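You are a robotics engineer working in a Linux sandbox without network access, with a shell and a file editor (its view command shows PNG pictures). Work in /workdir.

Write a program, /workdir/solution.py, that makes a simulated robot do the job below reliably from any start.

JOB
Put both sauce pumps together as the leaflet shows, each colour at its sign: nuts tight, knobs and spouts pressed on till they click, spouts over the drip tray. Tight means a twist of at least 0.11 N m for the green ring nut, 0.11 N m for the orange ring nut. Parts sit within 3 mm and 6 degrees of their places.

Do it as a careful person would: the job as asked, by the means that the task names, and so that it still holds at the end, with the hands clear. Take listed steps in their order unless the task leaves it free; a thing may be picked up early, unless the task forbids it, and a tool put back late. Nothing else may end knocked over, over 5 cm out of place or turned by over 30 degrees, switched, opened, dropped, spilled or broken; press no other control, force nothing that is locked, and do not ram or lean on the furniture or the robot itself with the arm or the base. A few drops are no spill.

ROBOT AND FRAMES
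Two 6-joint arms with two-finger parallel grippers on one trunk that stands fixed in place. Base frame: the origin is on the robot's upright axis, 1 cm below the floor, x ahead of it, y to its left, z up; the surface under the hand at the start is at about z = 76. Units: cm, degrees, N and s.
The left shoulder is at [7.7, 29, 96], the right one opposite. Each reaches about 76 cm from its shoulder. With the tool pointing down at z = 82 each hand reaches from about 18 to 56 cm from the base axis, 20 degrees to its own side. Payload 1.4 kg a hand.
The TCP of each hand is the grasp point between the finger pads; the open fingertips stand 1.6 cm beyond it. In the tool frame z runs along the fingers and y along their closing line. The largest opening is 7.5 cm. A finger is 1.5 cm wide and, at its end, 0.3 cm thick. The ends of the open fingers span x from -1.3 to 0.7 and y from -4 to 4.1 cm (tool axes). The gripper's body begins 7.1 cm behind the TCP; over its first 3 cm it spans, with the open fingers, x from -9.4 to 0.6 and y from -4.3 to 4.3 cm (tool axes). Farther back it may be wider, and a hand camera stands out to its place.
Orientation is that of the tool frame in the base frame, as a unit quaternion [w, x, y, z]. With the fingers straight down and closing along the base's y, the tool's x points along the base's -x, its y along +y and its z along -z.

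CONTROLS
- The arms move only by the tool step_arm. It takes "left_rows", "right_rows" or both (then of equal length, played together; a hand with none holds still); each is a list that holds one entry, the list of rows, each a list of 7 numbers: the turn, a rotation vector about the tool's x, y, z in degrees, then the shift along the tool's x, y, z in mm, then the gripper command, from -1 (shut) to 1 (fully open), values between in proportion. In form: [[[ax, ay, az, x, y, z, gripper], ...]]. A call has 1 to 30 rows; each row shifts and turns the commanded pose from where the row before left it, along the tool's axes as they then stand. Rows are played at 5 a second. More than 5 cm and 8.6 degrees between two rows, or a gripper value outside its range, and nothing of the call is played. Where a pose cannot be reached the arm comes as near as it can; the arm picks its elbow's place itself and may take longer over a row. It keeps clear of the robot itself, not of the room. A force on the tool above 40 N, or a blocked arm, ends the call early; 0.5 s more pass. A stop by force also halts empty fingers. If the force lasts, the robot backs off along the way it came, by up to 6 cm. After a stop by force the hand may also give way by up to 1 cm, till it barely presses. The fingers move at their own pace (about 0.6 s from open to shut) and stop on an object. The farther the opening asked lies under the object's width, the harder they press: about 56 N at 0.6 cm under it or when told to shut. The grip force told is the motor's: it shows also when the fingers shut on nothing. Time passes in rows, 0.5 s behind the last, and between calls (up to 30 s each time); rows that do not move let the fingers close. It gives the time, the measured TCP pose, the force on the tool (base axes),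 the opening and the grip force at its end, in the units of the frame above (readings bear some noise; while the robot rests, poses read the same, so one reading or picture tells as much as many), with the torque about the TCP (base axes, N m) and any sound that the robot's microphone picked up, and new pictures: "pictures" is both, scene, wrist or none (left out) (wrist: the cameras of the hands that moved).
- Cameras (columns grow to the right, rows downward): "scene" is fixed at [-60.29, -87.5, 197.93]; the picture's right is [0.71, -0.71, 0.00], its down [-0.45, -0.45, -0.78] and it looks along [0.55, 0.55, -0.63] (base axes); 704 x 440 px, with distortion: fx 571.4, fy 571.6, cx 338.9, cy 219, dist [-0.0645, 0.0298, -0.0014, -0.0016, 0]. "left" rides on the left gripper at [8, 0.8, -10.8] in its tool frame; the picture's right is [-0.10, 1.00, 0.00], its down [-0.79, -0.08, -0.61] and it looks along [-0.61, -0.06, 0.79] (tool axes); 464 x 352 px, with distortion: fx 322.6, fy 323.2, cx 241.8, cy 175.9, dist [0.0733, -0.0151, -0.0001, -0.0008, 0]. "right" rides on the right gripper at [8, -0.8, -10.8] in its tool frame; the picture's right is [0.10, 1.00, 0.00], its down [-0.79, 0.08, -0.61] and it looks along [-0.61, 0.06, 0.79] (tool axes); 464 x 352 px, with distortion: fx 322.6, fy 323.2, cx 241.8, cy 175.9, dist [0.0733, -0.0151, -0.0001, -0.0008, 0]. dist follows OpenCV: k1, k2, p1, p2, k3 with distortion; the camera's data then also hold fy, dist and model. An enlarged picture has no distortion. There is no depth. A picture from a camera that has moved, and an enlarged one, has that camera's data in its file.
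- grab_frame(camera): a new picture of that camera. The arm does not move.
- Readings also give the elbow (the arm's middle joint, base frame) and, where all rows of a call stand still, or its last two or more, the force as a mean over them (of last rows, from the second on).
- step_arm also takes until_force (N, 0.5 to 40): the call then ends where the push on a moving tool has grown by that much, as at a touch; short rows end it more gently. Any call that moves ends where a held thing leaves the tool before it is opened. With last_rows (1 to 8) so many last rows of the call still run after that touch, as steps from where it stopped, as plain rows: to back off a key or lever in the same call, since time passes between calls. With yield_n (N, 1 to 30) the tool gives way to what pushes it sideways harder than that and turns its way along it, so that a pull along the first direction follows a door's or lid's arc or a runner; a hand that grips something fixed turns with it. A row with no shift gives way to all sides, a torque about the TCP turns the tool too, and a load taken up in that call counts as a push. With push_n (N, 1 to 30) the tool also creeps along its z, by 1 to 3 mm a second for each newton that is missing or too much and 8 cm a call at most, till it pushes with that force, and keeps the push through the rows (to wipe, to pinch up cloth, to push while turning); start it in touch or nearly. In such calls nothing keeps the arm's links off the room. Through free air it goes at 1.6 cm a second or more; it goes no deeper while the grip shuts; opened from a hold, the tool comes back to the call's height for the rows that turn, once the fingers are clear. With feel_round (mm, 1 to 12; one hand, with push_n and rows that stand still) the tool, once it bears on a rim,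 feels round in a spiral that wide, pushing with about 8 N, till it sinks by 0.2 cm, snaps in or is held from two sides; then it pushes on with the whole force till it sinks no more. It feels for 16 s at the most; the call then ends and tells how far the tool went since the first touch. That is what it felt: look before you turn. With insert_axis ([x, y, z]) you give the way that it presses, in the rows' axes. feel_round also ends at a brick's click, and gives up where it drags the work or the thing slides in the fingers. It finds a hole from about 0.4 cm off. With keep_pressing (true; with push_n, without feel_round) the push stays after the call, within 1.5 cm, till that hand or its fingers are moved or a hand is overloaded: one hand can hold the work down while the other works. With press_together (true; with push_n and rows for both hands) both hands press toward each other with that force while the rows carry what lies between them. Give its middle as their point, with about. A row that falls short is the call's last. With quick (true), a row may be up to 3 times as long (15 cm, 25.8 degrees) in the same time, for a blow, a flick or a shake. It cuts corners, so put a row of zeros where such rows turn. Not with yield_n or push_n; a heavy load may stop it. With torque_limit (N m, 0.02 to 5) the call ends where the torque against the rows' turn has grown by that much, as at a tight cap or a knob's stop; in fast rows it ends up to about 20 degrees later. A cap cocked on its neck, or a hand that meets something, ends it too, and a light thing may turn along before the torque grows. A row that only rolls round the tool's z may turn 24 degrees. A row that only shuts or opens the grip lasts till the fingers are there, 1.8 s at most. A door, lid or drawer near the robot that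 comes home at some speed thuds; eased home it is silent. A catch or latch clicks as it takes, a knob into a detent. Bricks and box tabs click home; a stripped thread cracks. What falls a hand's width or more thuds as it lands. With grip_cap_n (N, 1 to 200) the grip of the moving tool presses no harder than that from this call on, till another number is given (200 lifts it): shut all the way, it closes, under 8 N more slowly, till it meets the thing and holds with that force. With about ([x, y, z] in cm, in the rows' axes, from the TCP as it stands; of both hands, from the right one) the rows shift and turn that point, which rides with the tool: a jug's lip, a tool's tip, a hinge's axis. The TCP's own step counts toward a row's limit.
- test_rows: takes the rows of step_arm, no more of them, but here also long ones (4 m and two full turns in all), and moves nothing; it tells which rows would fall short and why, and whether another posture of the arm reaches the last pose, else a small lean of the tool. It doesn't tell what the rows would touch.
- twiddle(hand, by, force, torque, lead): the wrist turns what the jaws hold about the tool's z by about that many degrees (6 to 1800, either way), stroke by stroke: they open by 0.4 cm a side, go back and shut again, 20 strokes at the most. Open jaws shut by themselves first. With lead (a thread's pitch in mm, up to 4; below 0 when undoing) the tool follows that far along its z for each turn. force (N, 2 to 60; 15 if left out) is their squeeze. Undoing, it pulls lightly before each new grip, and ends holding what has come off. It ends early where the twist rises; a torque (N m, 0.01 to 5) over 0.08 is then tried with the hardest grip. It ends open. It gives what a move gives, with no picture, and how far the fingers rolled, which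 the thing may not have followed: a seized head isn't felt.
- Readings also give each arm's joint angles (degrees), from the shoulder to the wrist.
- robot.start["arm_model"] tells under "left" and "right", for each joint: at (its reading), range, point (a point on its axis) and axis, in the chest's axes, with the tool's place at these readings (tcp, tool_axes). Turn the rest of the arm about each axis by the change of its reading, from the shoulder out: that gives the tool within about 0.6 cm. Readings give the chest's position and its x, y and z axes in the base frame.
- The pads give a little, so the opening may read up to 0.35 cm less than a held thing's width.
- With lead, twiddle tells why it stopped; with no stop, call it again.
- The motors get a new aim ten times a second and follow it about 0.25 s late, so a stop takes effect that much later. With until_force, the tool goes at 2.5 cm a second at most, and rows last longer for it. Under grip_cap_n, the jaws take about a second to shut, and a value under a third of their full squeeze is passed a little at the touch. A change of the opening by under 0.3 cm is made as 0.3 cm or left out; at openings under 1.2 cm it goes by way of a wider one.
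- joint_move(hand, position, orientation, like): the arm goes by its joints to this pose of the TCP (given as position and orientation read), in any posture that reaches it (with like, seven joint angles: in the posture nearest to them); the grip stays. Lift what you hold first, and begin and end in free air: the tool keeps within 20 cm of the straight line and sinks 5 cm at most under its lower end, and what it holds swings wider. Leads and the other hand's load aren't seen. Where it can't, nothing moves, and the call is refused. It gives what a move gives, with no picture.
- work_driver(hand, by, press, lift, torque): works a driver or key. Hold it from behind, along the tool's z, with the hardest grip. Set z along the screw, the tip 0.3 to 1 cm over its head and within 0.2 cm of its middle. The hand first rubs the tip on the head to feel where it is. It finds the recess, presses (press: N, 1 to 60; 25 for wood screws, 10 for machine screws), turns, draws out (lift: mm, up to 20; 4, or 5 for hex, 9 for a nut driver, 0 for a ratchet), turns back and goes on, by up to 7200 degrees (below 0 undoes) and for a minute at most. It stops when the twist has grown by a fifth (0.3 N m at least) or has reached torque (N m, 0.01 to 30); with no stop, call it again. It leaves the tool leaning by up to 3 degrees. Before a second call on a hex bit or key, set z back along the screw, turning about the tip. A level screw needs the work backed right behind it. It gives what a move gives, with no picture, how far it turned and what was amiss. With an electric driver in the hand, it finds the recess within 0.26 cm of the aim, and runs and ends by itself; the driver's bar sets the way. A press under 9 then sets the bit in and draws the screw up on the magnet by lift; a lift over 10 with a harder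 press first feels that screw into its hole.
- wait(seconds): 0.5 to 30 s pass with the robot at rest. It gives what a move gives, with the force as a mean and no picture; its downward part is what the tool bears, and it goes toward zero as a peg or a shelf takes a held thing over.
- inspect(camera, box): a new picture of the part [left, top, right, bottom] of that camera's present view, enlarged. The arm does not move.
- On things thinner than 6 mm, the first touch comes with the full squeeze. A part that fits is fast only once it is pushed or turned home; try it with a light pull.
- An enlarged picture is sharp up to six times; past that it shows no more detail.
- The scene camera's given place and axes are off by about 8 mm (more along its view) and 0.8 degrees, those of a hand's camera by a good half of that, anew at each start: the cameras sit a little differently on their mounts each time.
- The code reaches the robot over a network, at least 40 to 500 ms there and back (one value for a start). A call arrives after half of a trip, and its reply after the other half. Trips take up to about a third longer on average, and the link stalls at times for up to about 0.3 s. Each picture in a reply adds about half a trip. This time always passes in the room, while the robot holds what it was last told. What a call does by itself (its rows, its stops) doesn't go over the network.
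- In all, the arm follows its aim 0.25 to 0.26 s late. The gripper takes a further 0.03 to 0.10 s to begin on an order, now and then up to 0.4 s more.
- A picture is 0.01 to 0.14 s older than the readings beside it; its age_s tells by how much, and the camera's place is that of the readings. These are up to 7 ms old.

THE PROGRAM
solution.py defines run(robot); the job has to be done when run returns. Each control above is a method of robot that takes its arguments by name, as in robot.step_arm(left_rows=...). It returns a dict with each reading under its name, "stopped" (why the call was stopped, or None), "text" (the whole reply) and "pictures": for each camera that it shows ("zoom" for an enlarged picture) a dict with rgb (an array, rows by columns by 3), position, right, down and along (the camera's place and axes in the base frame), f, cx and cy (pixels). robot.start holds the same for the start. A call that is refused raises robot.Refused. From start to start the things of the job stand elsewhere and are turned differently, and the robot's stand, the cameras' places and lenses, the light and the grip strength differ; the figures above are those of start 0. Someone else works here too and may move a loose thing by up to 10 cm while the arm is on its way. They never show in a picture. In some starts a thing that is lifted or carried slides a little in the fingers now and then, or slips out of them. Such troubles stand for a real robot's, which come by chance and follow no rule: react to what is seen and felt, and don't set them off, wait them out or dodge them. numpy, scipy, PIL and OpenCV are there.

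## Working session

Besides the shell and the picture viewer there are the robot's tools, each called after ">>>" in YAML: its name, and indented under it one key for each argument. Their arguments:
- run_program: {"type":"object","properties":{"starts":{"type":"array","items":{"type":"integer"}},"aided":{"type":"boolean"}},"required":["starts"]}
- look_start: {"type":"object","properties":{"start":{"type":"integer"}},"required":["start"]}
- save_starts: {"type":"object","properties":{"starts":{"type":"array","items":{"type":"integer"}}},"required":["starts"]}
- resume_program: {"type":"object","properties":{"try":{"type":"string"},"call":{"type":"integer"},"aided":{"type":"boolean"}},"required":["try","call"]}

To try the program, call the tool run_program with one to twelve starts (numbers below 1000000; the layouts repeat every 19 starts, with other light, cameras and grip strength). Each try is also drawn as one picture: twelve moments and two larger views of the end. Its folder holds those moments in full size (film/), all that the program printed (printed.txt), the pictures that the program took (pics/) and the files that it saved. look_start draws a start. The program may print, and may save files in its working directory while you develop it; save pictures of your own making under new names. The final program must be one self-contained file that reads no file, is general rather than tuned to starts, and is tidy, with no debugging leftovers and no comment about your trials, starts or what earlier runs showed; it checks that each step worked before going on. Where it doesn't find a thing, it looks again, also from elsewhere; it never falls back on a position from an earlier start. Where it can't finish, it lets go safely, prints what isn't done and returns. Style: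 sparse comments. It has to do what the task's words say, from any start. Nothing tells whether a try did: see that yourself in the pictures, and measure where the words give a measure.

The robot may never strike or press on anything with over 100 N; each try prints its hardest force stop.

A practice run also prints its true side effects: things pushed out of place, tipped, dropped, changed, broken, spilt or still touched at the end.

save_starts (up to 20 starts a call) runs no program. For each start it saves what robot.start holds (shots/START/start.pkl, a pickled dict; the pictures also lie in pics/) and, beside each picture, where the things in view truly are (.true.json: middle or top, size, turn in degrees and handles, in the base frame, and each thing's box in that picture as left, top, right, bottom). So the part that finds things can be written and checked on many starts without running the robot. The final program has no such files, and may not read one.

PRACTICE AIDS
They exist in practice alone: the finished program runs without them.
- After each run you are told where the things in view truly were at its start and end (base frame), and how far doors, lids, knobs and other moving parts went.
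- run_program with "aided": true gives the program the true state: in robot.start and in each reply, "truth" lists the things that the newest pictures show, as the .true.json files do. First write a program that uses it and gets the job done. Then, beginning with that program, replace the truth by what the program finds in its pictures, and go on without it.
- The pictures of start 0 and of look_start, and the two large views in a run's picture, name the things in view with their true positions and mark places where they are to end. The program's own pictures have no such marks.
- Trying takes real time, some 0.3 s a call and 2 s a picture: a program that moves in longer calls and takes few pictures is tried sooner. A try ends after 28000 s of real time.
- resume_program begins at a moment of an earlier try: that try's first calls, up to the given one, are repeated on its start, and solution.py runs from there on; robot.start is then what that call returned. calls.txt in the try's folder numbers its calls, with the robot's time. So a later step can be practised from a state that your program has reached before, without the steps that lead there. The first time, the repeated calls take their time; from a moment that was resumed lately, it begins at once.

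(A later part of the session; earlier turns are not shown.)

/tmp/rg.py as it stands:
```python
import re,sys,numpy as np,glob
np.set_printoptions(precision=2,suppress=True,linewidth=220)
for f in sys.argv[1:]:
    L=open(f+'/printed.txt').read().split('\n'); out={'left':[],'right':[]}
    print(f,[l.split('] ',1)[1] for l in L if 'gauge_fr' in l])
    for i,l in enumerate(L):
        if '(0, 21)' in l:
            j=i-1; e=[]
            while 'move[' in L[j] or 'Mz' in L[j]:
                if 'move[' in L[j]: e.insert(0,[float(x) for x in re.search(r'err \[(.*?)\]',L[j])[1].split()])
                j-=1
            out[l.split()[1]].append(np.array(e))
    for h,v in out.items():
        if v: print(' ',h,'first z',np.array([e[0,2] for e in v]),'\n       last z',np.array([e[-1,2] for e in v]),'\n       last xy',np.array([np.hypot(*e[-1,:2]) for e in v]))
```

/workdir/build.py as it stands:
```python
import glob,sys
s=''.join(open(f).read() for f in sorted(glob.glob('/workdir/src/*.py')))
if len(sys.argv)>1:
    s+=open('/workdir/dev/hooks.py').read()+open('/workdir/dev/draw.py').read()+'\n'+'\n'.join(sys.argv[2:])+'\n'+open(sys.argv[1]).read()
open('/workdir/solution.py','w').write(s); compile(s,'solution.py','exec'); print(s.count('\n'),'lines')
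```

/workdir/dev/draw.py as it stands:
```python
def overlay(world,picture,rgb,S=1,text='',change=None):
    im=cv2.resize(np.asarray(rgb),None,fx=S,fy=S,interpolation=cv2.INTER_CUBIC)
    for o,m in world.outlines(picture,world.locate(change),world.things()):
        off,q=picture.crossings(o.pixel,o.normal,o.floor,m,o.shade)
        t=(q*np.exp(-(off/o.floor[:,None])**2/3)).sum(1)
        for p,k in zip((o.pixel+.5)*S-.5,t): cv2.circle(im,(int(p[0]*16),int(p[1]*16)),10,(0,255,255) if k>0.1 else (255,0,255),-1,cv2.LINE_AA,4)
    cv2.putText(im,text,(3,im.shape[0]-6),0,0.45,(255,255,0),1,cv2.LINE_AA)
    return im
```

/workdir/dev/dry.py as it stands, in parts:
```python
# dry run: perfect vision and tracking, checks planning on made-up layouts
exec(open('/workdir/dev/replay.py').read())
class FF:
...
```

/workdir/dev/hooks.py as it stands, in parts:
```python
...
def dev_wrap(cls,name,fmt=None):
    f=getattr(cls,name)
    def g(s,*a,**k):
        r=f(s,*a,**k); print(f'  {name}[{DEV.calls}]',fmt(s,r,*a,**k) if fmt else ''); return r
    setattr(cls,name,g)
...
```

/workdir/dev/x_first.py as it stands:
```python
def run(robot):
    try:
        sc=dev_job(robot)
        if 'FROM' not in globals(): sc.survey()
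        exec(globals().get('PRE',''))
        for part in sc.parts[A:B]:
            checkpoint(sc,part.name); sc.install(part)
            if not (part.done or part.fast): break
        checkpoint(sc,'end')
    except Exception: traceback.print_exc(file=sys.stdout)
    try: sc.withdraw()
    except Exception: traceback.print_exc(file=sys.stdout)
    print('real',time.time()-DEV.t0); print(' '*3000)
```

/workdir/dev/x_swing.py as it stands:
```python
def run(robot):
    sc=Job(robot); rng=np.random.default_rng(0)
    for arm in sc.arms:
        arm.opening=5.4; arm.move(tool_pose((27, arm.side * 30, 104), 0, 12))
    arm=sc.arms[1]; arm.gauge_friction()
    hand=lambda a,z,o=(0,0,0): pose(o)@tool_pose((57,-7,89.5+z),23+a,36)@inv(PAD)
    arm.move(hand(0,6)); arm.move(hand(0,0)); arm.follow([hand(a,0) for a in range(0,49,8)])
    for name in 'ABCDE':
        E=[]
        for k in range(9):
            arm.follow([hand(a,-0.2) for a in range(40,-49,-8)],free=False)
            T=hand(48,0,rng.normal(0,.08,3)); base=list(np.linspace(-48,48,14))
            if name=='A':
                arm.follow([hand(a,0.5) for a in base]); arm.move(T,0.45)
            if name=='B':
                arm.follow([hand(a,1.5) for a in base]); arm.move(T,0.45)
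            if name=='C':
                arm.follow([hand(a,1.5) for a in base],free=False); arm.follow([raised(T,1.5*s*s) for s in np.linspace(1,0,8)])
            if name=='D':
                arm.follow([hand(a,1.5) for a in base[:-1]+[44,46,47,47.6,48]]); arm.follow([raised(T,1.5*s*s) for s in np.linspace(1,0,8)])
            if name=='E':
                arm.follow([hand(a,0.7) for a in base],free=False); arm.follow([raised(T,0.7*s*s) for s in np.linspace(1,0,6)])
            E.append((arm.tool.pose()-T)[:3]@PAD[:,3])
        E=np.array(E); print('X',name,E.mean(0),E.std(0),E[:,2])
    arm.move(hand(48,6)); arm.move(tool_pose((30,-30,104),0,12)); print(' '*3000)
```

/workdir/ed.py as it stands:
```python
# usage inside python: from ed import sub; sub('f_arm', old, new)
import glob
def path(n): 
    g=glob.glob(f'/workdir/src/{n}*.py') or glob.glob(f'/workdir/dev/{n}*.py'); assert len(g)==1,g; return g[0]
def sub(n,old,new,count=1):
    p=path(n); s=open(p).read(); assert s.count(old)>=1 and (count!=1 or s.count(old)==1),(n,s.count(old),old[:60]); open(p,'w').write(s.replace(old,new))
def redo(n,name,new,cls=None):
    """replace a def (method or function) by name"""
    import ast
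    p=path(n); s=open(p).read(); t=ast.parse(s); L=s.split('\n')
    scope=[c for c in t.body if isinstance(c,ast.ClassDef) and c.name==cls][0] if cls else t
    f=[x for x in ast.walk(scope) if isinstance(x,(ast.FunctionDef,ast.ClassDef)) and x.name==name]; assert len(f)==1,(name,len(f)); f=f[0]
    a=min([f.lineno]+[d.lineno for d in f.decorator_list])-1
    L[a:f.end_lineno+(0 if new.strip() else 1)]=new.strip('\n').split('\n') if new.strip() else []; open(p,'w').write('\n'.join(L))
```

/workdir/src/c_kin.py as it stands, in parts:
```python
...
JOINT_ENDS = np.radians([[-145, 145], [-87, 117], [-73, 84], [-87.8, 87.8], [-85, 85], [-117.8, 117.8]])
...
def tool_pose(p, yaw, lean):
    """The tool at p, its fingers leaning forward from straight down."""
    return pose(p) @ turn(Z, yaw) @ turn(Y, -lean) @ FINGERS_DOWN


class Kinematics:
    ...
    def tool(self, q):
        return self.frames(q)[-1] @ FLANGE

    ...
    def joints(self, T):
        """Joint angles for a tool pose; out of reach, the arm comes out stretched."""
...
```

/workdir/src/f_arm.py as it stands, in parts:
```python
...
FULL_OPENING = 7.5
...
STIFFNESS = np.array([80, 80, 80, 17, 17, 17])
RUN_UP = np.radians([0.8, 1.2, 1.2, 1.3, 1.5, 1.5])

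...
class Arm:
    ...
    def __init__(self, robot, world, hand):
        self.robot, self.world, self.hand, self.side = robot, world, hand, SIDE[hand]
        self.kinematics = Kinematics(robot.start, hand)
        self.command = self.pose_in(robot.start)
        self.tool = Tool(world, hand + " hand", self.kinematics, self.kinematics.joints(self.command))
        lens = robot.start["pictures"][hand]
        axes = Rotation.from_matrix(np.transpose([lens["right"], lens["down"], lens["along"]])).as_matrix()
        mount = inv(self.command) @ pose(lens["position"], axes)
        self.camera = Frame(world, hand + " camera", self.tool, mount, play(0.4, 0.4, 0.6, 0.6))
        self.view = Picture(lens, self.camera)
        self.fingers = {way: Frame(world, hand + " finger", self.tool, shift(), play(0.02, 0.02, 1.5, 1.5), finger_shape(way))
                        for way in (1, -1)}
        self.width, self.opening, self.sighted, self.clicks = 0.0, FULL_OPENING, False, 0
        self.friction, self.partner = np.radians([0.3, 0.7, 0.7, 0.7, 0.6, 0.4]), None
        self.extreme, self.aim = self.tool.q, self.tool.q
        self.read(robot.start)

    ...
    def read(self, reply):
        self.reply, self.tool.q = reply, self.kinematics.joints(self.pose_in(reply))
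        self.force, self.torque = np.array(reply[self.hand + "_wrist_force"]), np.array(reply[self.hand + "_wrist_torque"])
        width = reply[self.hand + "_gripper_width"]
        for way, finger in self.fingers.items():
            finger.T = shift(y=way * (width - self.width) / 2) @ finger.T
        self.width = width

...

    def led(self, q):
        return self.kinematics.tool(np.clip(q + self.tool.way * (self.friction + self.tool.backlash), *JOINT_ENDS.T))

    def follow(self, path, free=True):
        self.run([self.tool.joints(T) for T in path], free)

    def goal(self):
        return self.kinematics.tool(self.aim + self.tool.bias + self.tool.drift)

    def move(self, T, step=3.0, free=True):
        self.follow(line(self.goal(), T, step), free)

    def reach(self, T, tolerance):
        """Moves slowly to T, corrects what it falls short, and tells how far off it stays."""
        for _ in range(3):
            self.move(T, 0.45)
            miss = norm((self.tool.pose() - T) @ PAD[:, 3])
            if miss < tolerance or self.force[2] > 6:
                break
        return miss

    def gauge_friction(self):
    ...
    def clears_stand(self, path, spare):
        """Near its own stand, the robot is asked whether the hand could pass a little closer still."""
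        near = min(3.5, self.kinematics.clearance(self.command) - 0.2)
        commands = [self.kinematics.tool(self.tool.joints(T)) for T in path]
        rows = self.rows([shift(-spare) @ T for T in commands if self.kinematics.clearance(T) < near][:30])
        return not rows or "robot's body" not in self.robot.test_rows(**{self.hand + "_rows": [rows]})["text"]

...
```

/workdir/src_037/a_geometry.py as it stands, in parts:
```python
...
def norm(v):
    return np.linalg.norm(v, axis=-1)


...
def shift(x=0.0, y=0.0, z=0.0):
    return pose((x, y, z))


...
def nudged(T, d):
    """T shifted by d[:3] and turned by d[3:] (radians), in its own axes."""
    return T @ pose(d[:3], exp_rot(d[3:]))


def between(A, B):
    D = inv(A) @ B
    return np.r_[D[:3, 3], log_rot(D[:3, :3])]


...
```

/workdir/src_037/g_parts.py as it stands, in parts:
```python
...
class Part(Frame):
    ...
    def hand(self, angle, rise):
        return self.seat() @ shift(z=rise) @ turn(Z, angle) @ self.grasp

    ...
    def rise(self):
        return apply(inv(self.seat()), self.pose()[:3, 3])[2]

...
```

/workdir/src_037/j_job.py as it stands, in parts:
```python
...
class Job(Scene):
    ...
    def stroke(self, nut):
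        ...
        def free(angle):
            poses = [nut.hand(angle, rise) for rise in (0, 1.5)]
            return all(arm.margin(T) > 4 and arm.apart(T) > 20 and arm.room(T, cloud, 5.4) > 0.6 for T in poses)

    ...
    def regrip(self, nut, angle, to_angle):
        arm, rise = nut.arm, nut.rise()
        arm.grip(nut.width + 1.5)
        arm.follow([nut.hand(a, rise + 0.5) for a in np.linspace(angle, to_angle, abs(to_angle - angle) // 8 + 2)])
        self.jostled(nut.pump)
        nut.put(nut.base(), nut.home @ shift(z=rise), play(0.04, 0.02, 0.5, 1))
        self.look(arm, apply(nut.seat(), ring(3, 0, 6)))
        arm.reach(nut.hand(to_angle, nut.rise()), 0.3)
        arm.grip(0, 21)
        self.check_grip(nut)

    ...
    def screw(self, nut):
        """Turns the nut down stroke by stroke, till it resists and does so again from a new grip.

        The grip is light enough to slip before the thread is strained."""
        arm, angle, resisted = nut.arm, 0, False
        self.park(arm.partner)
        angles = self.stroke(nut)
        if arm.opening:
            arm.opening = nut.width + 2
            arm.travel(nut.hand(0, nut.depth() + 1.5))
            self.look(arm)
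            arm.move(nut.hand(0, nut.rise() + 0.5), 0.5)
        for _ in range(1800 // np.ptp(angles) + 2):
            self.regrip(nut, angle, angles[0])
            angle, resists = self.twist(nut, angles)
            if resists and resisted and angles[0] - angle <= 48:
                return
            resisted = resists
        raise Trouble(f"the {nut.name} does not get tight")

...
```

>>> run_program:
  starts: [43,24]
  aided: true

```text
start 43: the program ran to its end; ended at 410 s after 144 calls; force stops 0; side effects: none; picture: runs/039_start43/film.png
truly, at the start (base frame, cm): sauce station middle [55.3, -2.0, 78.0], turned -95.0 degrees; sauce jar middle [65.3, 14.9, 80.4], turned -96.0 degrees; green jar lid middle [66.5, 25.3, 77.6], turned -96.0 degrees; green pump barrel middle [47.1, 13.3, 81.0], turned 31.0 degrees; valve ball middle [59.9, 10.3, 77.0], turned 86.0 degrees; pump spring middle [44.8, 20.1, 78.2], turned -96.0 degrees; green piston middle [53.9, 21.0, 80.4], turned -96.0 degrees; portion collar middle [45.4, 25.6, 77.0], turned -96.0 degrees; sauce jar middle [63.1, -20.5, 80.4], turned -95.0 degrees; orange jar lid middle [62.1, -30.9, 77.6], turned -95.0 degrees; orange pump barrel middle [51.3, -17.4, 81.0], turned -95.0 degrees; valve ball middle [42.4, -16.0, 77.0], turned -95.0 degrees; pump spring middle [41.9, -21.5, 78.2], turned -95.0 degrees; orange piston middle [50.7, -24.1, 80.4], turned -95.0 degrees; portion collar middle [41.4, -27.0, 77.0], turned -95.0 degrees; green ring nut middle [46.0, 31.6, 77.0], turned -96.0 degrees
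truly, at the end (base frame, cm): sauce station middle [55.3, -2.0, 78.0], turned -95.0 degrees; sauce jar middle [65.3, 14.9, 80.4], turned -96.0 degrees; green jar lid middle [66.5, 25.3, 77.6], turned -96.0 degrees; green pump barrel middle [47.1, 13.3, 81.0], turned 31.0 degrees; valve ball middle [59.9, 10.3, 77.0], turned 86.0 degrees; pump spring middle [44.8, 20.1, 78.2], turned -96.0 degrees; green piston middle [53.9, 21.0, 80.4], turned -96.0 degrees; portion collar middle [45.4, 25.6, 77.0], turned -96.0 degrees; sauce jar middle [63.1, -20.5, 80.4], turned -95.0 degrees; orange jar lid middle [62.1, -30.9, 77.6], turned -95.0 degrees; orange pump barrel middle [51.3, -17.4, 81.0], turned -95.0 degrees; valve ball middle [42.4, -16.0, 77.0], turned -95.0 degrees; pump spring middle [41.9, -21.5, 78.2], turned -95.0 degrees; orange piston middle [50.7, -24.1, 80.4], turned -95.0 degrees; portion collar middle [41.4, -27.0, 77.0], turned -95.0 degrees; green ring nut middle [46.0, 31.6, 77.0], turned -96.0 degrees

start 24: the program ran to its end; ended at 407 s after 144 calls; force stops 0; side effects: none; picture: runs/039_start24/film.png
truly, at the start (base frame, cm): sauce station middle [55.3, -2.0, 77.5], turned -95.0 degrees; sauce jar middle [65.3, 14.9, 79.9], turned -96.0 degrees; green jar lid middle [66.5, 25.3, 77.1], turned -96.0 degrees; green pump barrel middle [47.1, 13.3, 80.5], turned 31.0 degrees; valve ball middle [59.9, 10.3, 76.5], turned 86.0 degrees; pump spring middle [44.8, 20.1, 77.7], turned -96.0 degrees; green piston middle [53.9, 21.0, 79.9], turned -96.0 degrees; portion collar middle [45.4, 25.6, 76.5], turned -96.0 degrees; sauce jar middle [63.1, -20.5, 79.9], turned -95.0 degrees; orange jar lid middle [62.1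, -30.9, 77.1], turned -95.0 degrees; orange pump barrel middle [51.3, -17.4, 80.5], turned -95.0 degrees; valve ball middle [42.4, -16.0, 76.5], turned -95.0 degrees; pump spring middle [41.9, -21.5, 77.7], turned -95.0 degrees; orange piston middle [50.7, -24.1, 79.9], turned -95.0 degrees; portion collar middle [41.4, -27.0, 76.5], turned -95.0 degrees; green ring nut middle [46.0, 31.6, 76.5], turned -96.0 degrees
truly, at the end (base frame, cm): sauce station middle [55.3, -2.0, 77.5], turned -95.0 degrees; sauce jar middle [65.3, 14.9, 79.9], turned -96.0 degrees; green jar lid middle [66.5, 25.3, 77.1], turned -96.0 degrees; green pump barrel middle [47.1, 13.3, 80.5], turned 31.0 degrees; valve ball middle [59.9, 10.3, 76.5], turned 86.0 degrees; pump spring middle [44.8, 20.1, 77.7], turned -96.0 degrees; green piston middle [53.9, 21.0, 79.9], turned -96.0 degrees; portion collar middle [45.4, 25.6, 76.5], turned -96.0 degrees; sauce jar middle [63.1, -20.5, 79.9], turned -95.0 degrees; orange jar lid middle [62.1, -30.9, 77.1], turned -95.0 degrees; orange pump barrel middle [51.3, -17.4, 80.5], turned -95.0 degrees; valve ball middle [42.4, -16.0, 76.5], turned -95.0 degrees; pump spring middle [41.9, -21.5, 77.7], turned -95.0 degrees; orange piston middle [50.7, -24.1, 79.9], turned -95.0 degrees; portion collar middle [41.4, -27.0, 76.5], turned -95.0 degrees; green ring nut middle [46.0, 31.6, 76.5], turned -96.0 degrees
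```

```bash
cd /workdir && grep -E "^X|gauge|Error|Trouble" runs/039_start*/printed.txt
```

```text
runs/039_start24/printed.txt:  gauge_friction[0] [0.11 0.53 0.4  0.56 0.81 0.22]
runs/039_start24/printed.txt:X A [0.08 0.04 0.14] [0.08 0.06 0.25] [ 0.47  0.32 -0.29  0.36  0.32 -0.18  0.21  0.08 -0.04]
runs/039_start24/printed.txt:X B [-0.06  0.03 -0.14] [0.12 0.05 0.6 ] [ 0.09 -0.87  0.75 -0.9   0.7  -0.66  0.11  0.1  -0.57]
runs/039_start24/printed.txt:X C [-0.01  0.04  0.01] [0.09 0.07 0.57] [ 0.34  0.02 -0.61  0.25  0.92 -1.09  0.47 -0.34  0.17]
runs/039_start24/printed.txt:X D [-0.02  0.01 -0.22] [0.08 0.07 0.38] [-0.67 -0.52 -0.6   0.04  0.06 -0.72  0.37  0.09 -0.04]
runs/039_start24/printed.txt:X E [0.02 0.03 0.02] [0.09 0.05 0.46] [-0.76  0.74  0.3  -0.05  0.19 -0.62  0.37 -0.25  0.28]
runs/039_start43/printed.txt:  gauge_friction[0] [0.11 0.49 0.5  0.54 0.87 0.22]
runs/039_start43/printed.txt:X A [ 0.03  0.01 -0.05] [0.1  0.07 0.47] [ 0.58 -0.71 -0.09 -0.67  0.61  0.3  -0.38  0.14 -0.23]
runs/039_start43/printed.txt:X B [-0.1  -0.   -0.21] [0.15 0.05 0.42] [-0.43 -0.63 -0.17 -0.22  0.5  -0.39 -0.57 -0.53  0.55]
runs/039_start43/printed.txt:X C [ 0.02 -0.07 -0.15] [0.1  0.08 0.55] [-0.96 -0.03  0.18 -0.74  0.8  -0.62  0.14  0.32 -0.49]
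runs/039_start43/printed.txt:X D [-0.12 -0.   -0.41] [0.09 0.05 0.43] [-0.16  0.38 -0.85 -0.07 -1.01 -0.79 -0.23 -0.29 -0.71]
runs/039_start43/printed.txt:X E [ 0.06 -0.03  0.06] [0.08 0.07 0.49] [ 0.11  0.29  0.46 -0.05 -0.5   0.03  0.75 -0.94  0.43]
```

```bash
cd /workdir && cat > dev/x_fric.py <<'E'
def run(robot):
    sc=Job(robot); out=[]
    for arm in sc.arms:
        arm.opening=5.4; arm.move(tool_pose((27, arm.side * 30, 104), 0, 12),free=False)
    for arm in sc.arms:
        for p,yaw,lean in (((27,27,104),0,12),((27,30,93),0,10),((35,27,93),0,15),((43,25,93),0,15),((43,25,93),0,40),((50,20,93),-12,25),((54,14,93),-18,40),((56,8,93),-22,36),((45,25,100),0,30),((28,34,102),0,12)):
            arm.move(tool_pose(np.multiply(p,(1,arm.side,1)),yaw*arm.side,lean),free=False)
            middle, lags = arm.aim, []
            for way in (1, -1):
                swing = way * np.radians([2.5, 3, -3, 3, 3, 3])
                arm.run([middle - swing] * 2 + list(np.linspace(middle - swing, middle, 10)), free=False)
                lags.append((arm.kinematics.joints(arm.command) - arm.tool.q))
            f,s=np.degrees((lags[1]-lags[0])*arm.tool.way/2),np.degrees(np.mean(lags,0))
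            print('X',arm.hand[0],np.degrees(middle[1:4]).round(),f,s); out.append((arm.hand,middle,f,s))
    pickle.dump(out,open('fric.pkl','wb')); print(' '*3000)
E
python3 build.py dev/x_fric.py
```

```text
2190 lines
```

>>> run_program:
  starts: [43,24]
  aided: true

```text
start 43: the program ran to its end; ended at 151 s after 62 calls; force stops 0; side effects: none; picture: runs/040_start43/film.png
truly, at the start (base frame, cm): sauce station middle [55.3, -2.0, 78.0], turned -95.0 degrees; sauce jar middle [65.3, 14.9, 80.4], turned -96.0 degrees; green jar lid middle [66.5, 25.3, 77.6], turned -96.0 degrees; green pump barrel middle [47.1, 13.3, 81.0], turned 31.0 degrees; valve ball middle [59.9, 10.3, 77.0], turned 86.0 degrees; pump spring middle [44.8, 20.1, 78.2], turned -96.0 degrees; green piston middle [53.9, 21.0, 80.4], turned -96.0 degrees; portion collar middle [45.4, 25.6, 77.0], turned -96.0 degrees; sauce jar middle [63.1, -20.5, 80.4], turned -95.0 degrees; orange jar lid middle [62.1, -30.9, 77.6], turned -95.0 degrees; orange pump barrel middle [51.3, -17.4, 81.0], turned -95.0 degrees; valve ball middle [42.4, -16.0, 77.0], turned -95.0 degrees; pump spring middle [41.9, -21.5, 78.2], turned -95.0 degrees; orange piston middle [50.7, -24.1, 80.4], turned -95.0 degrees; portion collar middle [41.4, -27.0, 77.0], turned -95.0 degrees; green ring nut middle [46.0, 31.6, 77.0], turned -96.0 degrees
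truly, at the end (base frame, cm): sauce station middle [55.3, -2.0, 78.0], turned -95.0 degrees; sauce jar middle [65.3, 14.9, 80.4], turned -96.0 degrees; green jar lid middle [66.5, 25.3, 77.6], turned -96.0 degrees; green pump barrel middle [47.1, 13.3, 81.0], turned 31.0 degrees; valve ball middle [59.9, 10.3, 77.0], turned 86.0 degrees; pump spring middle [44.8, 20.1, 78.2], turned -96.0 degrees; green piston middle [53.9, 21.0, 80.4], turned -96.0 degrees; portion collar middle [45.4, 25.6, 77.0], turned -96.0 degrees; sauce jar middle [63.1, -20.5, 80.4], turned -95.0 degrees; orange jar lid middle [62.1, -30.9, 77.6], turned -95.0 degrees; orange pump barrel middle [51.3, -17.4, 81.0], turned -95.0 degrees; valve ball middle [42.4, -16.0, 77.0], turned -95.0 degrees; pump spring middle [41.9, -21.5, 78.2], turned -95.0 degrees; orange piston middle [50.7, -24.1, 80.4], turned -95.0 degrees; portion collar middle [41.4, -27.0, 77.0], turned -95.0 degrees; green ring nut middle [46.0, 31.6, 77.0], turned -96.0 degrees

start 24: the program ran to its end; ended at 155 s after 62 calls; force stops 0; side effects: none; picture: runs/040_start24/film.png
truly, at the start (base frame, cm): sauce station middle [55.3, -2.0, 77.5], turned -95.0 degrees; sauce jar middle [65.3, 14.9, 79.9], turned -96.0 degrees; green jar lid middle [66.5, 25.3, 77.1], turned -96.0 degrees; green pump barrel middle [47.1, 13.3, 80.5], turned 31.0 degrees; valve ball middle [59.9, 10.3, 76.5], turned 86.0 degrees; pump spring middle [44.8, 20.1, 77.7], turned -96.0 degrees; green piston middle [53.9, 21.0, 79.9], turned -96.0 degrees; portion collar middle [45.4, 25.6, 76.5], turned -96.0 degrees; sauce jar middle [63.1, -20.5, 79.9], turned -95.0 degrees; orange jar lid middle [62.1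, -30.9, 77.1], turned -95.0 degrees; orange pump barrel middle [51.3, -17.4, 80.5], turned -95.0 degrees; valve ball middle [42.4, -16.0, 76.5], turned -95.0 degrees; pump spring middle [41.9, -21.5, 77.7], turned -95.0 degrees; orange piston middle [50.7, -24.1, 79.9], turned -95.0 degrees; portion collar middle [41.4, -27.0, 76.5], turned -95.0 degrees; green ring nut middle [46.0, 31.6, 76.5], turned -96.0 degrees
truly, at the end (base frame, cm): sauce station middle [55.3, -2.0, 77.5], turned -95.0 degrees; sauce jar middle [65.3, 14.9, 79.9], turned -96.0 degrees; green jar lid middle [66.5, 25.3, 77.1], turned -96.0 degrees; green pump barrel middle [47.1, 13.3, 80.5], turned 31.0 degrees; valve ball middle [59.9, 10.3, 76.5], turned 86.0 degrees; pump spring middle [44.8, 20.1, 77.7], turned -96.0 degrees; green piston middle [53.9, 21.0, 79.9], turned -96.0 degrees; portion collar middle [45.4, 25.6, 76.5], turned -96.0 degrees; sauce jar middle [63.1, -20.5, 79.9], turned -95.0 degrees; orange jar lid middle [62.1, -30.9, 77.1], turned -95.0 degrees; orange pump barrel middle [51.3, -17.4, 80.5], turned -95.0 degrees; valve ball middle [42.4, -16.0, 76.5], turned -95.0 degrees; pump spring middle [41.9, -21.5, 77.7], turned -95.0 degrees; orange piston middle [50.7, -24.1, 79.9], turned -95.0 degrees; portion collar middle [41.4, -27.0, 76.5], turned -95.0 degrees; green ring nut middle [46.0, 31.6, 76.5], turned -96.0 degrees
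```

```bash
cd /workdir && grep -hE "^X|Error|Trouble" runs/040_start*/printed.txt
```

```text
X l [-13.  11.  80.] [0.13 0.48 0.67 0.74 0.76 0.31] [ 0.05 -0.12 -0.19  0.17 -0.09 -0.13]
X l [-12.  36.  56.] [0.19 0.77 0.71 0.58 0.55 0.4 ] [-0.18  0.02 -0.27  0.29  0.32 -0.15]
X l [ 1. 24. 50.] [0.11 0.56 0.56 0.61 0.84 0.12] [ 0.02 -0.19 -0.24  0.24 -0.14 -0.12]
X l [19.  3. 53.] [0.15 0.9  0.65 0.69 0.64 0.42] [-0.05 -0.29 -0.1   0.1   0.   -0.1 ]
X l [-1. 34. 18.] [0.28 0.89 1.01 1.11 0.58 0.35] [-0.16 -0.38 -0.11  0.2   0.18 -0.2 ]
X l [27. -6. 45.] [0.2  0.87 0.49 0.47 0.39 0.31] [-0.04 -0.14 -0.25  0.19  0.07  0.04]
X l [27. -1. 24.] [0.2  0.97 0.63 0.77 0.63 0.23] [ 0.   -0.13 -0.31  0.26 -0.06  0.06]
X l [ 40. -23.  37.] [0.11 0.98 0.46 0.55 0.89 0.4 ] [-0.01 -0.09 -0.4   0.26  0.02 -0.05]
X l [ 9.  3. 49.] [0.09 0.88 0.77 0.79 0.79 0.23] [-0.08 -0.38 -0.09  0.08 -0.05  0.04]
X l [-11.  15.  75.] [0.09 0.52 0.78 0.72 0.61 0.08] [ 0.01 -0.07 -0.42  0.3   0.08  0.02]
X r [-13.  11.  80.] [0.31 0.55 0.6  0.8  0.65 0.53] [-0.15 -0.24  0.16 -0.29  0.15 -0.14]
X r [-12.  36.  56.] [0.21 0.66 0.64 0.62 0.66 0.49] [-0.06 -0.1  -0.01 -0.08  0.2  -0.21]
X r [ 1. 24. 50.] [0.37 0.79 0.72 0.81 0.49 0.45] [ 0.07 -0.02 -0.18  0.07  0.08  0.08]
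X r [19.  3. 53.] [0.18 0.75 0.4  0.57 0.65 0.4 ] [ 0.27 -0.24 -0.11  0.18 -0.06  0.03]
X r [-1. 34. 18.] [0.27 0.95 0.91 0.98 0.53 0.42] [ 0.1  -0.21 -0.23  0.36  0.16  0.09]
X r [27. -6. 45.] [0.32 0.9  0.5  0.53 0.71 0.28] [ 0.05 -0.19 -0.29  0.2   0.09  0.  ]
X r [27. -1. 24.] [0.25 0.97 0.61 0.65 0.6  0.43] [ 0.03 -0.35 -0.12  0.17  0.07 -0.02]
X r [ 40. -23.  37.] [0.3  1.13 0.58 0.69 0.61 0.38] [-0.05 -0.15 -0.22  0.24  0.12 -0.02]
X r [ 9.  3. 49.] [0.32 0.73 0.62 0.71 0.62 0.37] [ 0.04 -0.03 -0.37  0.17  0.05  0.1 ]
X r [-11.  15.  75.] [0.35 0.63 0.61 0.75 0.65 0.34] [ 0.21 -0.01 -0.19 -0.06 -0.05  0.1 ]
X l [-13.  11.  80.] [0.35 0.46 0.52 0.63 0.43 0.49] [-0.04 -0.01 -0.14 -0.02  0.08  0.03]
X l [-12.  36.  56.] [0.05 0.56 0.79 0.75 0.86 0.29] [ 0.2  -0.19  0.01 -0.13 -0.01 -0.04]
X l [ 1. 24. 50.] [0.14 0.67 0.6  0.7  0.68 0.31] [-0.18 -0.26  0.04 -0.09  0.37 -0.18]
X l [19.  3. 53.] [0.24 0.99 0.86 0.82 0.63 0.4 ] [-0.07 -0.06 -0.25  0.16  0.22 -0.1 ]
X l [-1. 34. 18.] [0.25 0.69 0.86 0.87 0.53 0.32] [-0.05 -0.25  0.08 -0.2   0.15  0.15]
X l [27. -6. 45.] [0.1  0.9  0.65 0.64 0.83 0.24] [-0.15 -0.38  0.11 -0.14  0.21 -0.09]
X l [27. -1. 24.] [0.14 0.71 0.28 0.4  0.76 0.23] [-0.11 -0.27 -0.11  0.21  0.3   0.06]
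X l [ 40. -23.  37.] [0.14 1.02 0.42 0.51 0.89 0.31] [ 0.02 -0.1  -0.17  0.12  0.09 -0.  ]
X l [ 9.  3. 49.] [0.17 0.84 0.79 0.75 0.44 0.41] [-0.02 -0.09 -0.36  0.27  0.36 -0.1 ]
X l [-11.  15.  75.] [0.01 0.57 0.74 0.64 0.56 0.1 ] [ 0.06 -0.19 -0.13  0.15  0.    0.17]
X r [-13.  11.  80.] [0.4  0.52 0.58 0.75 0.62 0.62] [ 0.15 -0.29  0.15 -0.27 -0.03  0.14]
X r [-12.  36.  56.] [0.13 0.63 0.59 0.54 0.68 0.35] [-0.06 -0.02 -0.21  0.09 -0.06  0.05]
X r [ 1. 24. 50.] [0.32 0.73 0.6  0.69 0.51 0.29] [ 0.08  0.   -0.29  0.11 -0.05  0.19]
X r [19.  3. 53.] [0.23 1.05 0.69 0.61 0.75 0.47] [ 0.19 -0.22 -0.24  0.13 -0.21  0.16]
X r [-1. 34. 18.] [0.29 0.79 0.76 1.01 0.8  0.36] [ 0.1  -0.31 -0.07 -0.11 -0.02  0.06]
X r [27. -6. 45.] [0.31 1.18 0.96 1.01 0.61 0.37] [-0.06 -0.19 -0.29  0.05 -0.13 -0.05]
X r [27. -1. 24.] [0.24 0.9  0.35 0.25 0.65 0.55] [-0.   -0.13 -0.25  0.15  0.06  0.07]
X r [ 40. -23.  37.] [0.24 1.   0.6  0.75 0.85 0.39] [-0.03 -0.21 -0.27  0.22 -0.04 -0.05]
X r [ 9.  3. 49.] [0.26 0.89 0.79 0.66 0.54 0.23] [ 0.08 -0.18 -0.18 -0.02 -0.23  0.12]
X r [-11.  15.  75.] [0.35 0.69 0.73 0.7  0.43 0.37] [ 0.13 -0.17  0.06 -0.17  0.09  0.09]
```

```bash
cd /workdir && python3 - <<'E'
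import glob,re,numpy as np
np.set_printoptions(precision=2,suppress=True)
D={}
for f in sorted(glob.glob('runs/0[1-3]*/printed.txt')):
    g=[[float(x) for x in l.split('] [')[1].strip(' ]\n').split()] for l in open(f) if 'gauge_friction' in l]
    if len(g)==2: D[int(f.split('start')[1].split('/')[0])]=np.array(g)
for k,v in sorted(D.items()): print(k,k%19,v[0],v[1],v.mean(1))
A=np.vstack(list(D.values())); print(A.mean(0),A.std(0))
E
grep -n "friction" src/*.py dev/*.py | grep -v "^dev/x_"
```

```text
0 0 [0.2  0.35 0.44 0.51 0.72 0.31] [0.29 0.43 0.56 0.74 0.46 0.49] [0.42 0.49]
1 1 [0.35 0.38 0.47 0.68 0.62 0.28] [0.33 0.53 0.54 0.6  0.57 0.48] [0.46 0.51]
2 2 [0.25 0.32 0.46 0.46 0.79 0.2 ] [0.18 0.65 0.76 0.81 0.54 0.56] [0.41 0.58]
3 3 [0.33 0.52 0.53 0.5  0.38 0.52] [0.11 0.4  0.61 0.46 0.52 0.29] [0.46 0.4 ]
4 4 [0.39 0.59 0.79 0.87 0.38 0.82] [0.27 0.47 0.53 0.53 0.57 0.42] [0.64 0.47]
5 5 [0.11 0.53 0.52 0.66 0.77 0.2 ] [0.48 0.53 0.63 0.79 0.66 0.7 ] [0.47 0.63]
6 6 [0.27 0.36 0.3  0.43 0.82 0.28] [0.11 0.45 0.59 0.77 0.7  0.22] [0.41 0.47]
7 7 [0.22 0.42 0.45 0.43 0.48 0.31] [0.34 0.67 0.75 0.75 0.41 0.48] [0.39 0.57]
20 1 [0.24 0.6  0.72 0.87 0.55 0.28] [0.25 0.56 0.49 0.5  0.66 0.3 ] [0.54 0.46]
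21 2 [0.51 0.59 0.52 0.54 0.34 0.53] [0.19 0.59 0.61 0.64 0.29 0.54] [0.51 0.48]
22 3 [0.21 0.67 0.71 0.67 0.5  0.47] [0.16 0.44 0.71 0.64 0.47 0.25] [0.54 0.45]
23 4 [0.11 0.39 0.46 0.64 0.52 0.38] [0.24 0.8  0.78 0.74 0.6  0.58] [0.42 0.62]
24 5 [0.11 0.76 0.67 0.63 0.77 0.18] [0.3  0.46 0.48 0.66 0.6  0.35] [0.52 0.48]
26 7 [0.3  0.4  0.57 0.46 0.61 0.35] [0.23 0.54 0.69 0.58 0.38 0.53] [0.45 0.49]
38 0 [0.52 0.45 0.61 0.68 0.53 0.56] [0.35 0.49 0.63 0.62 0.48 0.61] [0.56 0.53]
39 1 [0.42 0.43 0.52 0.75 0.71 0.41] [0.29 0.7  0.81 0.78 0.73 0.29] [0.54 0.6 ]
43 5 [0.26 0.48 0.65 0.63 0.52 0.41] [0.16 0.71 0.75 0.77 0.85 0.45] [0.49 0.62]
[0.27 0.52 0.6  0.64 0.57 0.41] [0.11 0.12 0.12 0.12 0.14 0.15]
src/f_arm.py:26:    """Drives the true hand along a path, leading each joint by as much as its friction holds it back."""
src/f_arm.py:41:        self.friction, self.partner = np.radians([0.3, 0.7, 0.7, 0.7, 0.6, 0.4]), None
src/f_arm.py:90:        return self.kinematics.tool(np.clip(q + self.tool.way * (self.friction + self.tool.backlash), *JOINT_ENDS.T))
src/f_arm.py:110:    def gauge_friction(self):
src/f_arm.py:116:        self.friction = np.clip(np.mean(lags, 0), 0.002, 0.06)
src/h_scene.py:108:            arm.gauge_friction()
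dev/dry.py:30:    for a in sc.arms: a.friction=a.friction*0; a.move(tool_pose((27,a.side*27,104),0,12))
dev/dry_fall.py:12:    for a in sc.arms: a.friction=a.friction*0; a.move(tool_pose((27,a.side*32,104),0,12))
dev/hooks.py:61:dev_wrap(Arm,'gauge_friction',lambda s,r:f'{np.degrees(s.friction)}')
```

```bash
cd /workdir && cat > e.py <<'E'
from ed import *
redo('f_','led','''    def led(self, q):
        """The shoulder's friction grows as the arm reaches out."""
        reach = norm((self.kinematics.tool(q)[:3, 3] - self.kinematics.shoulder)[:2])
        lead = FRICTION + reach * FRICTION_PER_CM + self.tool.backlash
        return self.kinematics.tool(np.clip(q + self.tool.way * lead, *JOINT_ENDS.T))
''','Arm')
redo('f_','gauge_friction','','Arm')
sub('f_','''        self.width, self.opening, self.sighted, self.clicks = 0.0, FULL_OPENING, False, 0
        self.friction, self.partner = np.radians([0.3, 0.7, 0.7, 0.7, 0.6, 0.4]), None
        self.extreme, self.aim = self.tool.q, self.tool.q
''','''        self.width, self.opening, self.sighted, self.clicks = 0.0, FULL_OPENING, False, 0
        self.extreme, self.aim, self.partner = self.tool.q, self.tool.q, None
''')
sub('f_','''RUN_UP =''','''FRICTION, FRICTION_PER_CM = np.radians([[0.27, 0.3, 0.63, 0.67, 0.62, 0.38], [0, 0.013, 0, 0, 0, 0]])
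RUN_UP =''')
sub('h_','''            arm.gauge_friction()
''','')
sub('hooks','''dev_wrap(Arm,'gauge_friction',lambda s,r:f'{np.degrees(s.friction)}')
''','')
for n in ('dry.py','dry_fall.py'):
    p='/workdir/dev/'+n; s=open(p).read().replace('a.friction=a.friction*0; ','FRICTION[:]=0; FRICTION_PER_CM[:]=0; '); open(p,'w').write(s)
sub('x_swing','; arm.gauge_friction()','')
E
python3 e.py; python3 build.py dev/x_swing.py
```

```text
2192 lines
```

>>> run_program:
  starts: [43]
  aided: true

```text
start 43: the program ran to its end; ended at 394 s after 142 calls; force stops 0; side effects: none; picture: runs/041_start43/film.png
truly, at the start (base frame, cm): sauce station middle [55.3, -2.0, 78.0], turned -95.0 degrees; sauce jar middle [65.3, 14.9, 80.4], turned -96.0 degrees; green jar lid middle [66.5, 25.3, 77.6], turned -96.0 degrees; green pump barrel middle [47.1, 13.3, 81.0], turned 31.0 degrees; valve ball middle [59.9, 10.3, 77.0], turned 86.0 degrees; pump spring middle [44.8, 20.1, 78.2], turned -96.0 degrees; green piston middle [53.9, 21.0, 80.4], turned -96.0 degrees; portion collar middle [45.4, 25.6, 77.0], turned -96.0 degrees; sauce jar middle [63.1, -20.5, 80.4], turned -95.0 degrees; orange jar lid middle [62.1, -30.9, 77.6], turned -95.0 degrees; orange pump barrel middle [51.3, -17.4, 81.0], turned -95.0 degrees; valve ball middle [42.4, -16.0, 77.0], turned -95.0 degrees; pump spring middle [41.9, -21.5, 78.2], turned -95.0 degrees; orange piston middle [50.7, -24.1, 80.4], turned -95.0 degrees; portion collar middle [41.4, -27.0, 77.0], turned -95.0 degrees; green ring nut middle [46.0, 31.6, 77.0], turned -96.0 degrees
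truly, at the end (base frame, cm): sauce station middle [55.3, -2.0, 78.0], turned -95.0 degrees; sauce jar middle [65.3, 14.9, 80.4], turned -96.0 degrees; green jar lid middle [66.5, 25.3, 77.6], turned -96.0 degrees; green pump barrel middle [47.1, 13.3, 81.0], turned 31.0 degrees; valve ball middle [59.9, 10.3, 77.0], turned 86.0 degrees; pump spring middle [44.8, 20.1, 78.2], turned -96.0 degrees; green piston middle [53.9, 21.0, 80.4], turned -96.0 degrees; portion collar middle [45.4, 25.6, 77.0], turned -96.0 degrees; sauce jar middle [63.1, -20.5, 80.4], turned -95.0 degrees; orange jar lid middle [62.1, -30.9, 77.6], turned -95.0 degrees; orange pump barrel middle [51.3, -17.4, 81.0], turned -95.0 degrees; valve ball middle [42.4, -16.0, 77.0], turned -95.0 degrees; pump spring middle [41.9, -21.5, 78.2], turned -95.0 degrees; orange piston middle [50.7, -24.1, 80.4], turned -95.0 degrees; portion collar middle [41.4, -27.0, 77.0], turned -95.0 degrees; green ring nut middle [46.0, 31.6, 77.0], turned -96.0 degrees
```

```bash
cd /workdir && grep -hE "^X|Error|Trouble" runs/041_start*/printed.txt
```

```text
X A [-0.06  0.01 -0.13] [0.12 0.06 0.23] [-0.43  0.   -0.13  0.28 -0.5   0.15 -0.22 -0.19 -0.15]
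X B [-0.01  0.04  0.16] [0.07 0.1  0.35] [-0.14  0.78  0.24 -0.03  0.75  0.14 -0.06 -0.27  0.05]
X C [ 0.01 -0.02  0.04] [0.07 0.05 0.14] [-0.22  0.15  0.28 -0.14 -0.01  0.09  0.05  0.08  0.08]
X D [-0.12  0.01 -0.16] [0.09 0.1  0.11] [-0.28 -0.19 -0.21 -0.13  0.12 -0.21 -0.24 -0.19 -0.08]
X E [0.01 0.02 0.05] [0.06 0.1  0.27] [ 0.01 -0.11  0.65  0.34 -0.06  0.04 -0.33 -0.15  0.08]
```

```bash
cd /workdir && cat > e.py <<'E'
from ed import *
sub('f_','''        """Moves slowly to T, corrects what it falls short, and tells how far off it stays."""
        for _ in range(3):
            self.move(T, 0.45)
''','''        """Moves ever more slowly to T, corrects what it falls short, and tells how far off it stays."""
        for _ in range(3):
            back = between(T, self.goal())
            self.follow([nudged(T, back * s * s) for s in np.linspace(1, 0, int(3 * norm(back[:3])) + 3)])
''')
sub('f_','shift(-spare) @ T for T in commands','shift(-spare, 0, -spare / 2) @ T for T in commands')
sub('j_','''        arm.follow([nut.hand(a, rise + 0.5) for a in np.linspace(angle, to_angle, abs(to_angle - angle) // 8 + 2)])
''','''        arm.follow([nut.hand(a, rise + 1.3) for a in np.linspace(angle, to_angle, abs(to_angle - angle) // 8 + 2)], free=False)
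''')
sub('j_','for rise in (0, 1.5)]','for rise in (0, 2)]')
sub('j_','arm.move(nut.hand(0, nut.rise() + 0.5), 0.5)','arm.move(nut.hand(0, nut.rise() + 1.3), 0.5)')
E
python3 e.py; (python3 dev/dry.py 55.3,-2,-5 57,0,0 & python3 dev/dry.py 37,2.5,-4 52,16,5 ; wait); python3 build.py dev/x_first.py 'A,B=0,20'
```

```text
(55.3, -2, -5)
(37, 2.5, -4)
(57, 0, 0)
(52, 16, 5) onut:l35/67 ocoll:l30/63 oknob:l30/67
2181 lines
```

>>> run_program:
  starts: [41,42]

```text
start 41: the program ran to its end; ended at 989 s after 902 calls; force stops 0; side effects: none; picture: runs/042_start41/film.png
truly, at the start (base frame, cm): sauce station middle [38.2, 17.4, 77.2], turned -88.0 degrees; sauce jar middle [42.3, 35.5, 79.7], turned -85.0 degrees; green jar lid middle [41.3, 46.0, 76.8], turned -85.0 degrees; green pump barrel middle [22.0, 17.9, 79.8], turned 86.0 degrees; pump spring middle [21.1, 36.6, 77.4], turned -85.0 degrees; green piston middle [29.9, 39.2, 79.7], turned -85.0 degrees; portion collar middle [20.6, 42.0, 76.2], turned -85.0 degrees; sauce jar middle [45.5, 0.3, 79.7], turned -85.0 degrees; orange jar lid middle [46.5, -10.2, 76.8], turned -85.0 degrees; orange pump barrel middle [33.4, 1.2, 80.3], turned -85.0 degrees; valve ball middle [26.1, -1.0, 76.2], turned 118.0 degrees; pump spring middle [24.9, -4.7, 77.4], turned -85.0 degrees; orange piston middle [34.0, -5.6, 79.7], turned -85.0 degrees; portion collar middle [25.4, -10.1, 76.2], turned -85.0 degrees; green ring nut middle [20.0, 48.0, 76.3], turned -85.0 degrees; green pump knob middle [25.9, 44.0, 76.7], turned -85.0 degrees
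truly, at the end (base frame, cm): sauce station middle [38.2, 17.4, 77.2], turned -88.0 degrees; sauce jar middle [41.6, 22.4, 80.0], turned -88.0 degrees; green jar lid middle [41.5, 22.4, 84.9], turned -89.0 degrees; green pump barrel middle [43.8, 22.5, 82.1], turned 91.0 degrees; valve ball middle [21.0, 29.0, 76.2], turned -112.0 degrees; pump spring middle [21.0, 36.5, 77.4], turned -85.0 degrees; green piston middle [29.8, 39.1, 79.7], turned -85.0 degrees; portion collar middle [20.5, 42.0, 76.2], turned -85.0 degrees; sauce jar middle [41.8, 12.7, 80.0], turned -88.0 degrees; orange jar lid middle [41.9, 12.8, 84.9], turned -88.0 degrees; orange pump barrel middle [44.1, 12.9, 82.1], turned -87.0 degrees; pump spring middle [24.9, -4.7, 77.4], turned -85.0 degrees; orange piston middle [34.0, -5.6, 79.7], turned -85.0 degrees; portion collar middle [25.4, -10.1, 76.2], turned -85.0 degrees; green ring nut middle [20.0, 48.0, 76.3], turned -85.0 degrees; green pump knob middle [25.9, 44.0, 76.7], turned -85.0 degrees

start 42: the program ran to its end; ended at 2062 s after 941 calls; force stops 0; side effects: none; picture: runs/042_start42/film.png
truly, at the start (base frame, cm): sauce station middle [51.0, 15.2, 76.6], turned -86.0 degrees; sauce jar middle [59.4, 33.5, 79.1], turned -86.0 degrees; green jar lid middle [58.7, 44.0, 76.2], turned -86.0 degrees; green pump barrel middle [47.5, 30.7, 79.7], turned -86.0 degrees; valve ball middle [39.3, 27.9, 75.6], turned 171.0 degrees; pump spring middle [38.2, 35.2, 76.8], turned -86.0 degrees; green piston middle [47.1, 37.5, 79.1], turned -86.0 degrees; portion collar middle [37.9, 40.7, 75.6], turned -86.0 degrees; sauce jar middle [61.6, -1.8, 79.1], turned -86.0 degrees; orange jar lid middle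 [62.2, -12.3, 76.2], turned -86.0 degrees; orange pump barrel middle [49.4, -0.6, 79.7], turned -86.0 degrees; valve ball middle [37.7, 17.3, 75.1], turned 80.0 degrees; pump spring middle [40.8, -6.1, 76.8], turned -86.0 degrees; orange piston middle [49.9, -7.4, 79.1], turned -86.0 degrees; portion collar middle [41.1, -11.6, 75.6], turned -86.0 degrees; green ring nut middle [37.5, 46.7, 75.7], turned -86.0 degrees
truly, at the end (base frame, cm): sauce station middle [51.0, 15.2, 76.6], turned -86.0 degrees; sauce jar middle [54.1, 20.3, 79.4], turned -87.0 degrees; green jar lid middle [54.2, 20.3, 84.3], turned -88.0 degrees; green pump barrel middle [56.4, 20.4, 81.5], turned -89.0 degrees; valve ball middle [56.4, 20.4, 77.9], turned -168.0 degrees; green piston middle [56.4, 20.5, 87.2], turned -120.0 degrees; portion collar middle [56.4, 20.4, 87.6], turned -131.0 degrees; sauce jar middle [54.7, 10.7, 79.4], turned -87.0 degrees; orange jar lid middle [54.8, 10.7, 84.3], turned -86.0 degrees; orange pump barrel middle [57.0, 10.9, 81.5], turned -88.0 degrees; valve ball middle [57.0, 11.0, 77.9], turned 15.0 degrees; orange piston middle [57.0, 11.0, 87.2], turned -107.0 degrees; portion collar middle [57.1, 10.9, 87.6], turned -70.0 degrees; green ring nut middle [56.4, 20.4, 86.0], turned -134.0 degrees; green pump knob middle [56.4, 20.5, 91.4], turned -120.0 degrees; green spout middle [47.6, 20.0, 87.6], turned -88.0 degrees
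```

```bash
cd /workdir && cat > sm.sh <<'E'
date
for d in runs/$1_start*; do echo "--- $d"; grep -E "^==|Trouble|to_stop|Error|heard|^real|Not done|Both pumps|step_arm" $d/printed.txt | awk '/^==/{h=$0; if($2=="end")print; next} {if(h)print h; h=""; print}' | cut -c1-${2:-170}; done
E
chmod +x sm.sh; ./sm.sh 042; python3 /tmp/rg.py runs/042_start4?
```

```text
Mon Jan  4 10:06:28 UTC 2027
--- runs/042_start41
== orange jar @call 95 t=161 real=157
Trouble: the orange jar was not where it had been.
== green ball @call 292 t=552 real=606
Trouble: the left hand missed the green ball.
Trouble: the green ball was not where it had been.
Trouble: the green ball was not where it had been.
Trouble: the green ball was not where it had been.
   [502] step_arm: None ["right hand out of reach, approached as far as the arm can: row 27 (row 27: the arm would meet the robot's body; short by 1.7 cm and 3.0 degrees)
Trouble: the right arm fell short.
Trouble: the green ball was not where it had been.
   [646] step_arm: None ["right hand out of reach, approached as far as the arm can: row 27 (row 27: the arm would meet the robot's body; short by 0.6 cm and 1.0 degrees)
Trouble: the right arm fell short.
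Trouble: the green ball was not where it had been.
Trouble: the green ball was not where it had been.
Trouble: the green ball was not where it had been.
Trouble: the green ball was not where it had been.
Trouble: the green ball was not where it had been.
== end @call 899 t=984 real=1039
== end @call 899 t=984 real=1039
real 1042.3415749073029
--- runs/042_start42
== orange piston @call 357 t=816 real=876
Trouble: the orange piston is not properly in its place.
== orange nut @call 520 t=1184 real=1486
Trouble: the orange nut is not in the right hand.
Trouble: the orange nut is not in the right hand.
Trouble: the orange nut is not in the right hand.
== green knob @call 794 t=1731 real=2486
   [825] step_arm: None ['heard: snap']
== orange knob @call 830 t=1803 real=2629
   [854] step_arm: None ['heard: snap']
== green spout @call 859 t=1865 real=2755
   [892] step_arm: None ['heard: snap']
== orange spout @call 897 t=1958 real=2906
   [932] step_arm: None ['heard: snap']
== end @call 937 t=2049 real=3068
== end @call 937 t=2049 real=3068
real 3075.0853700637817
runs/042_start41 []
runs/042_start42 []Traceback (most recent call last):
  File "/tmp/rg.py", line 14, in <module>
    if v: print(' ',h,'first z',np.array([e[0,2] for e in v]),'\n       last z',np.array([e[-1,2] for e in v]),'\n       last xy',np.array([np.hypot(*e[-1,:2]) for e in v]))
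                                          ~^^^^^
IndexError: too many indices for array: array is 1-dimensional, but 2 were indexed
```

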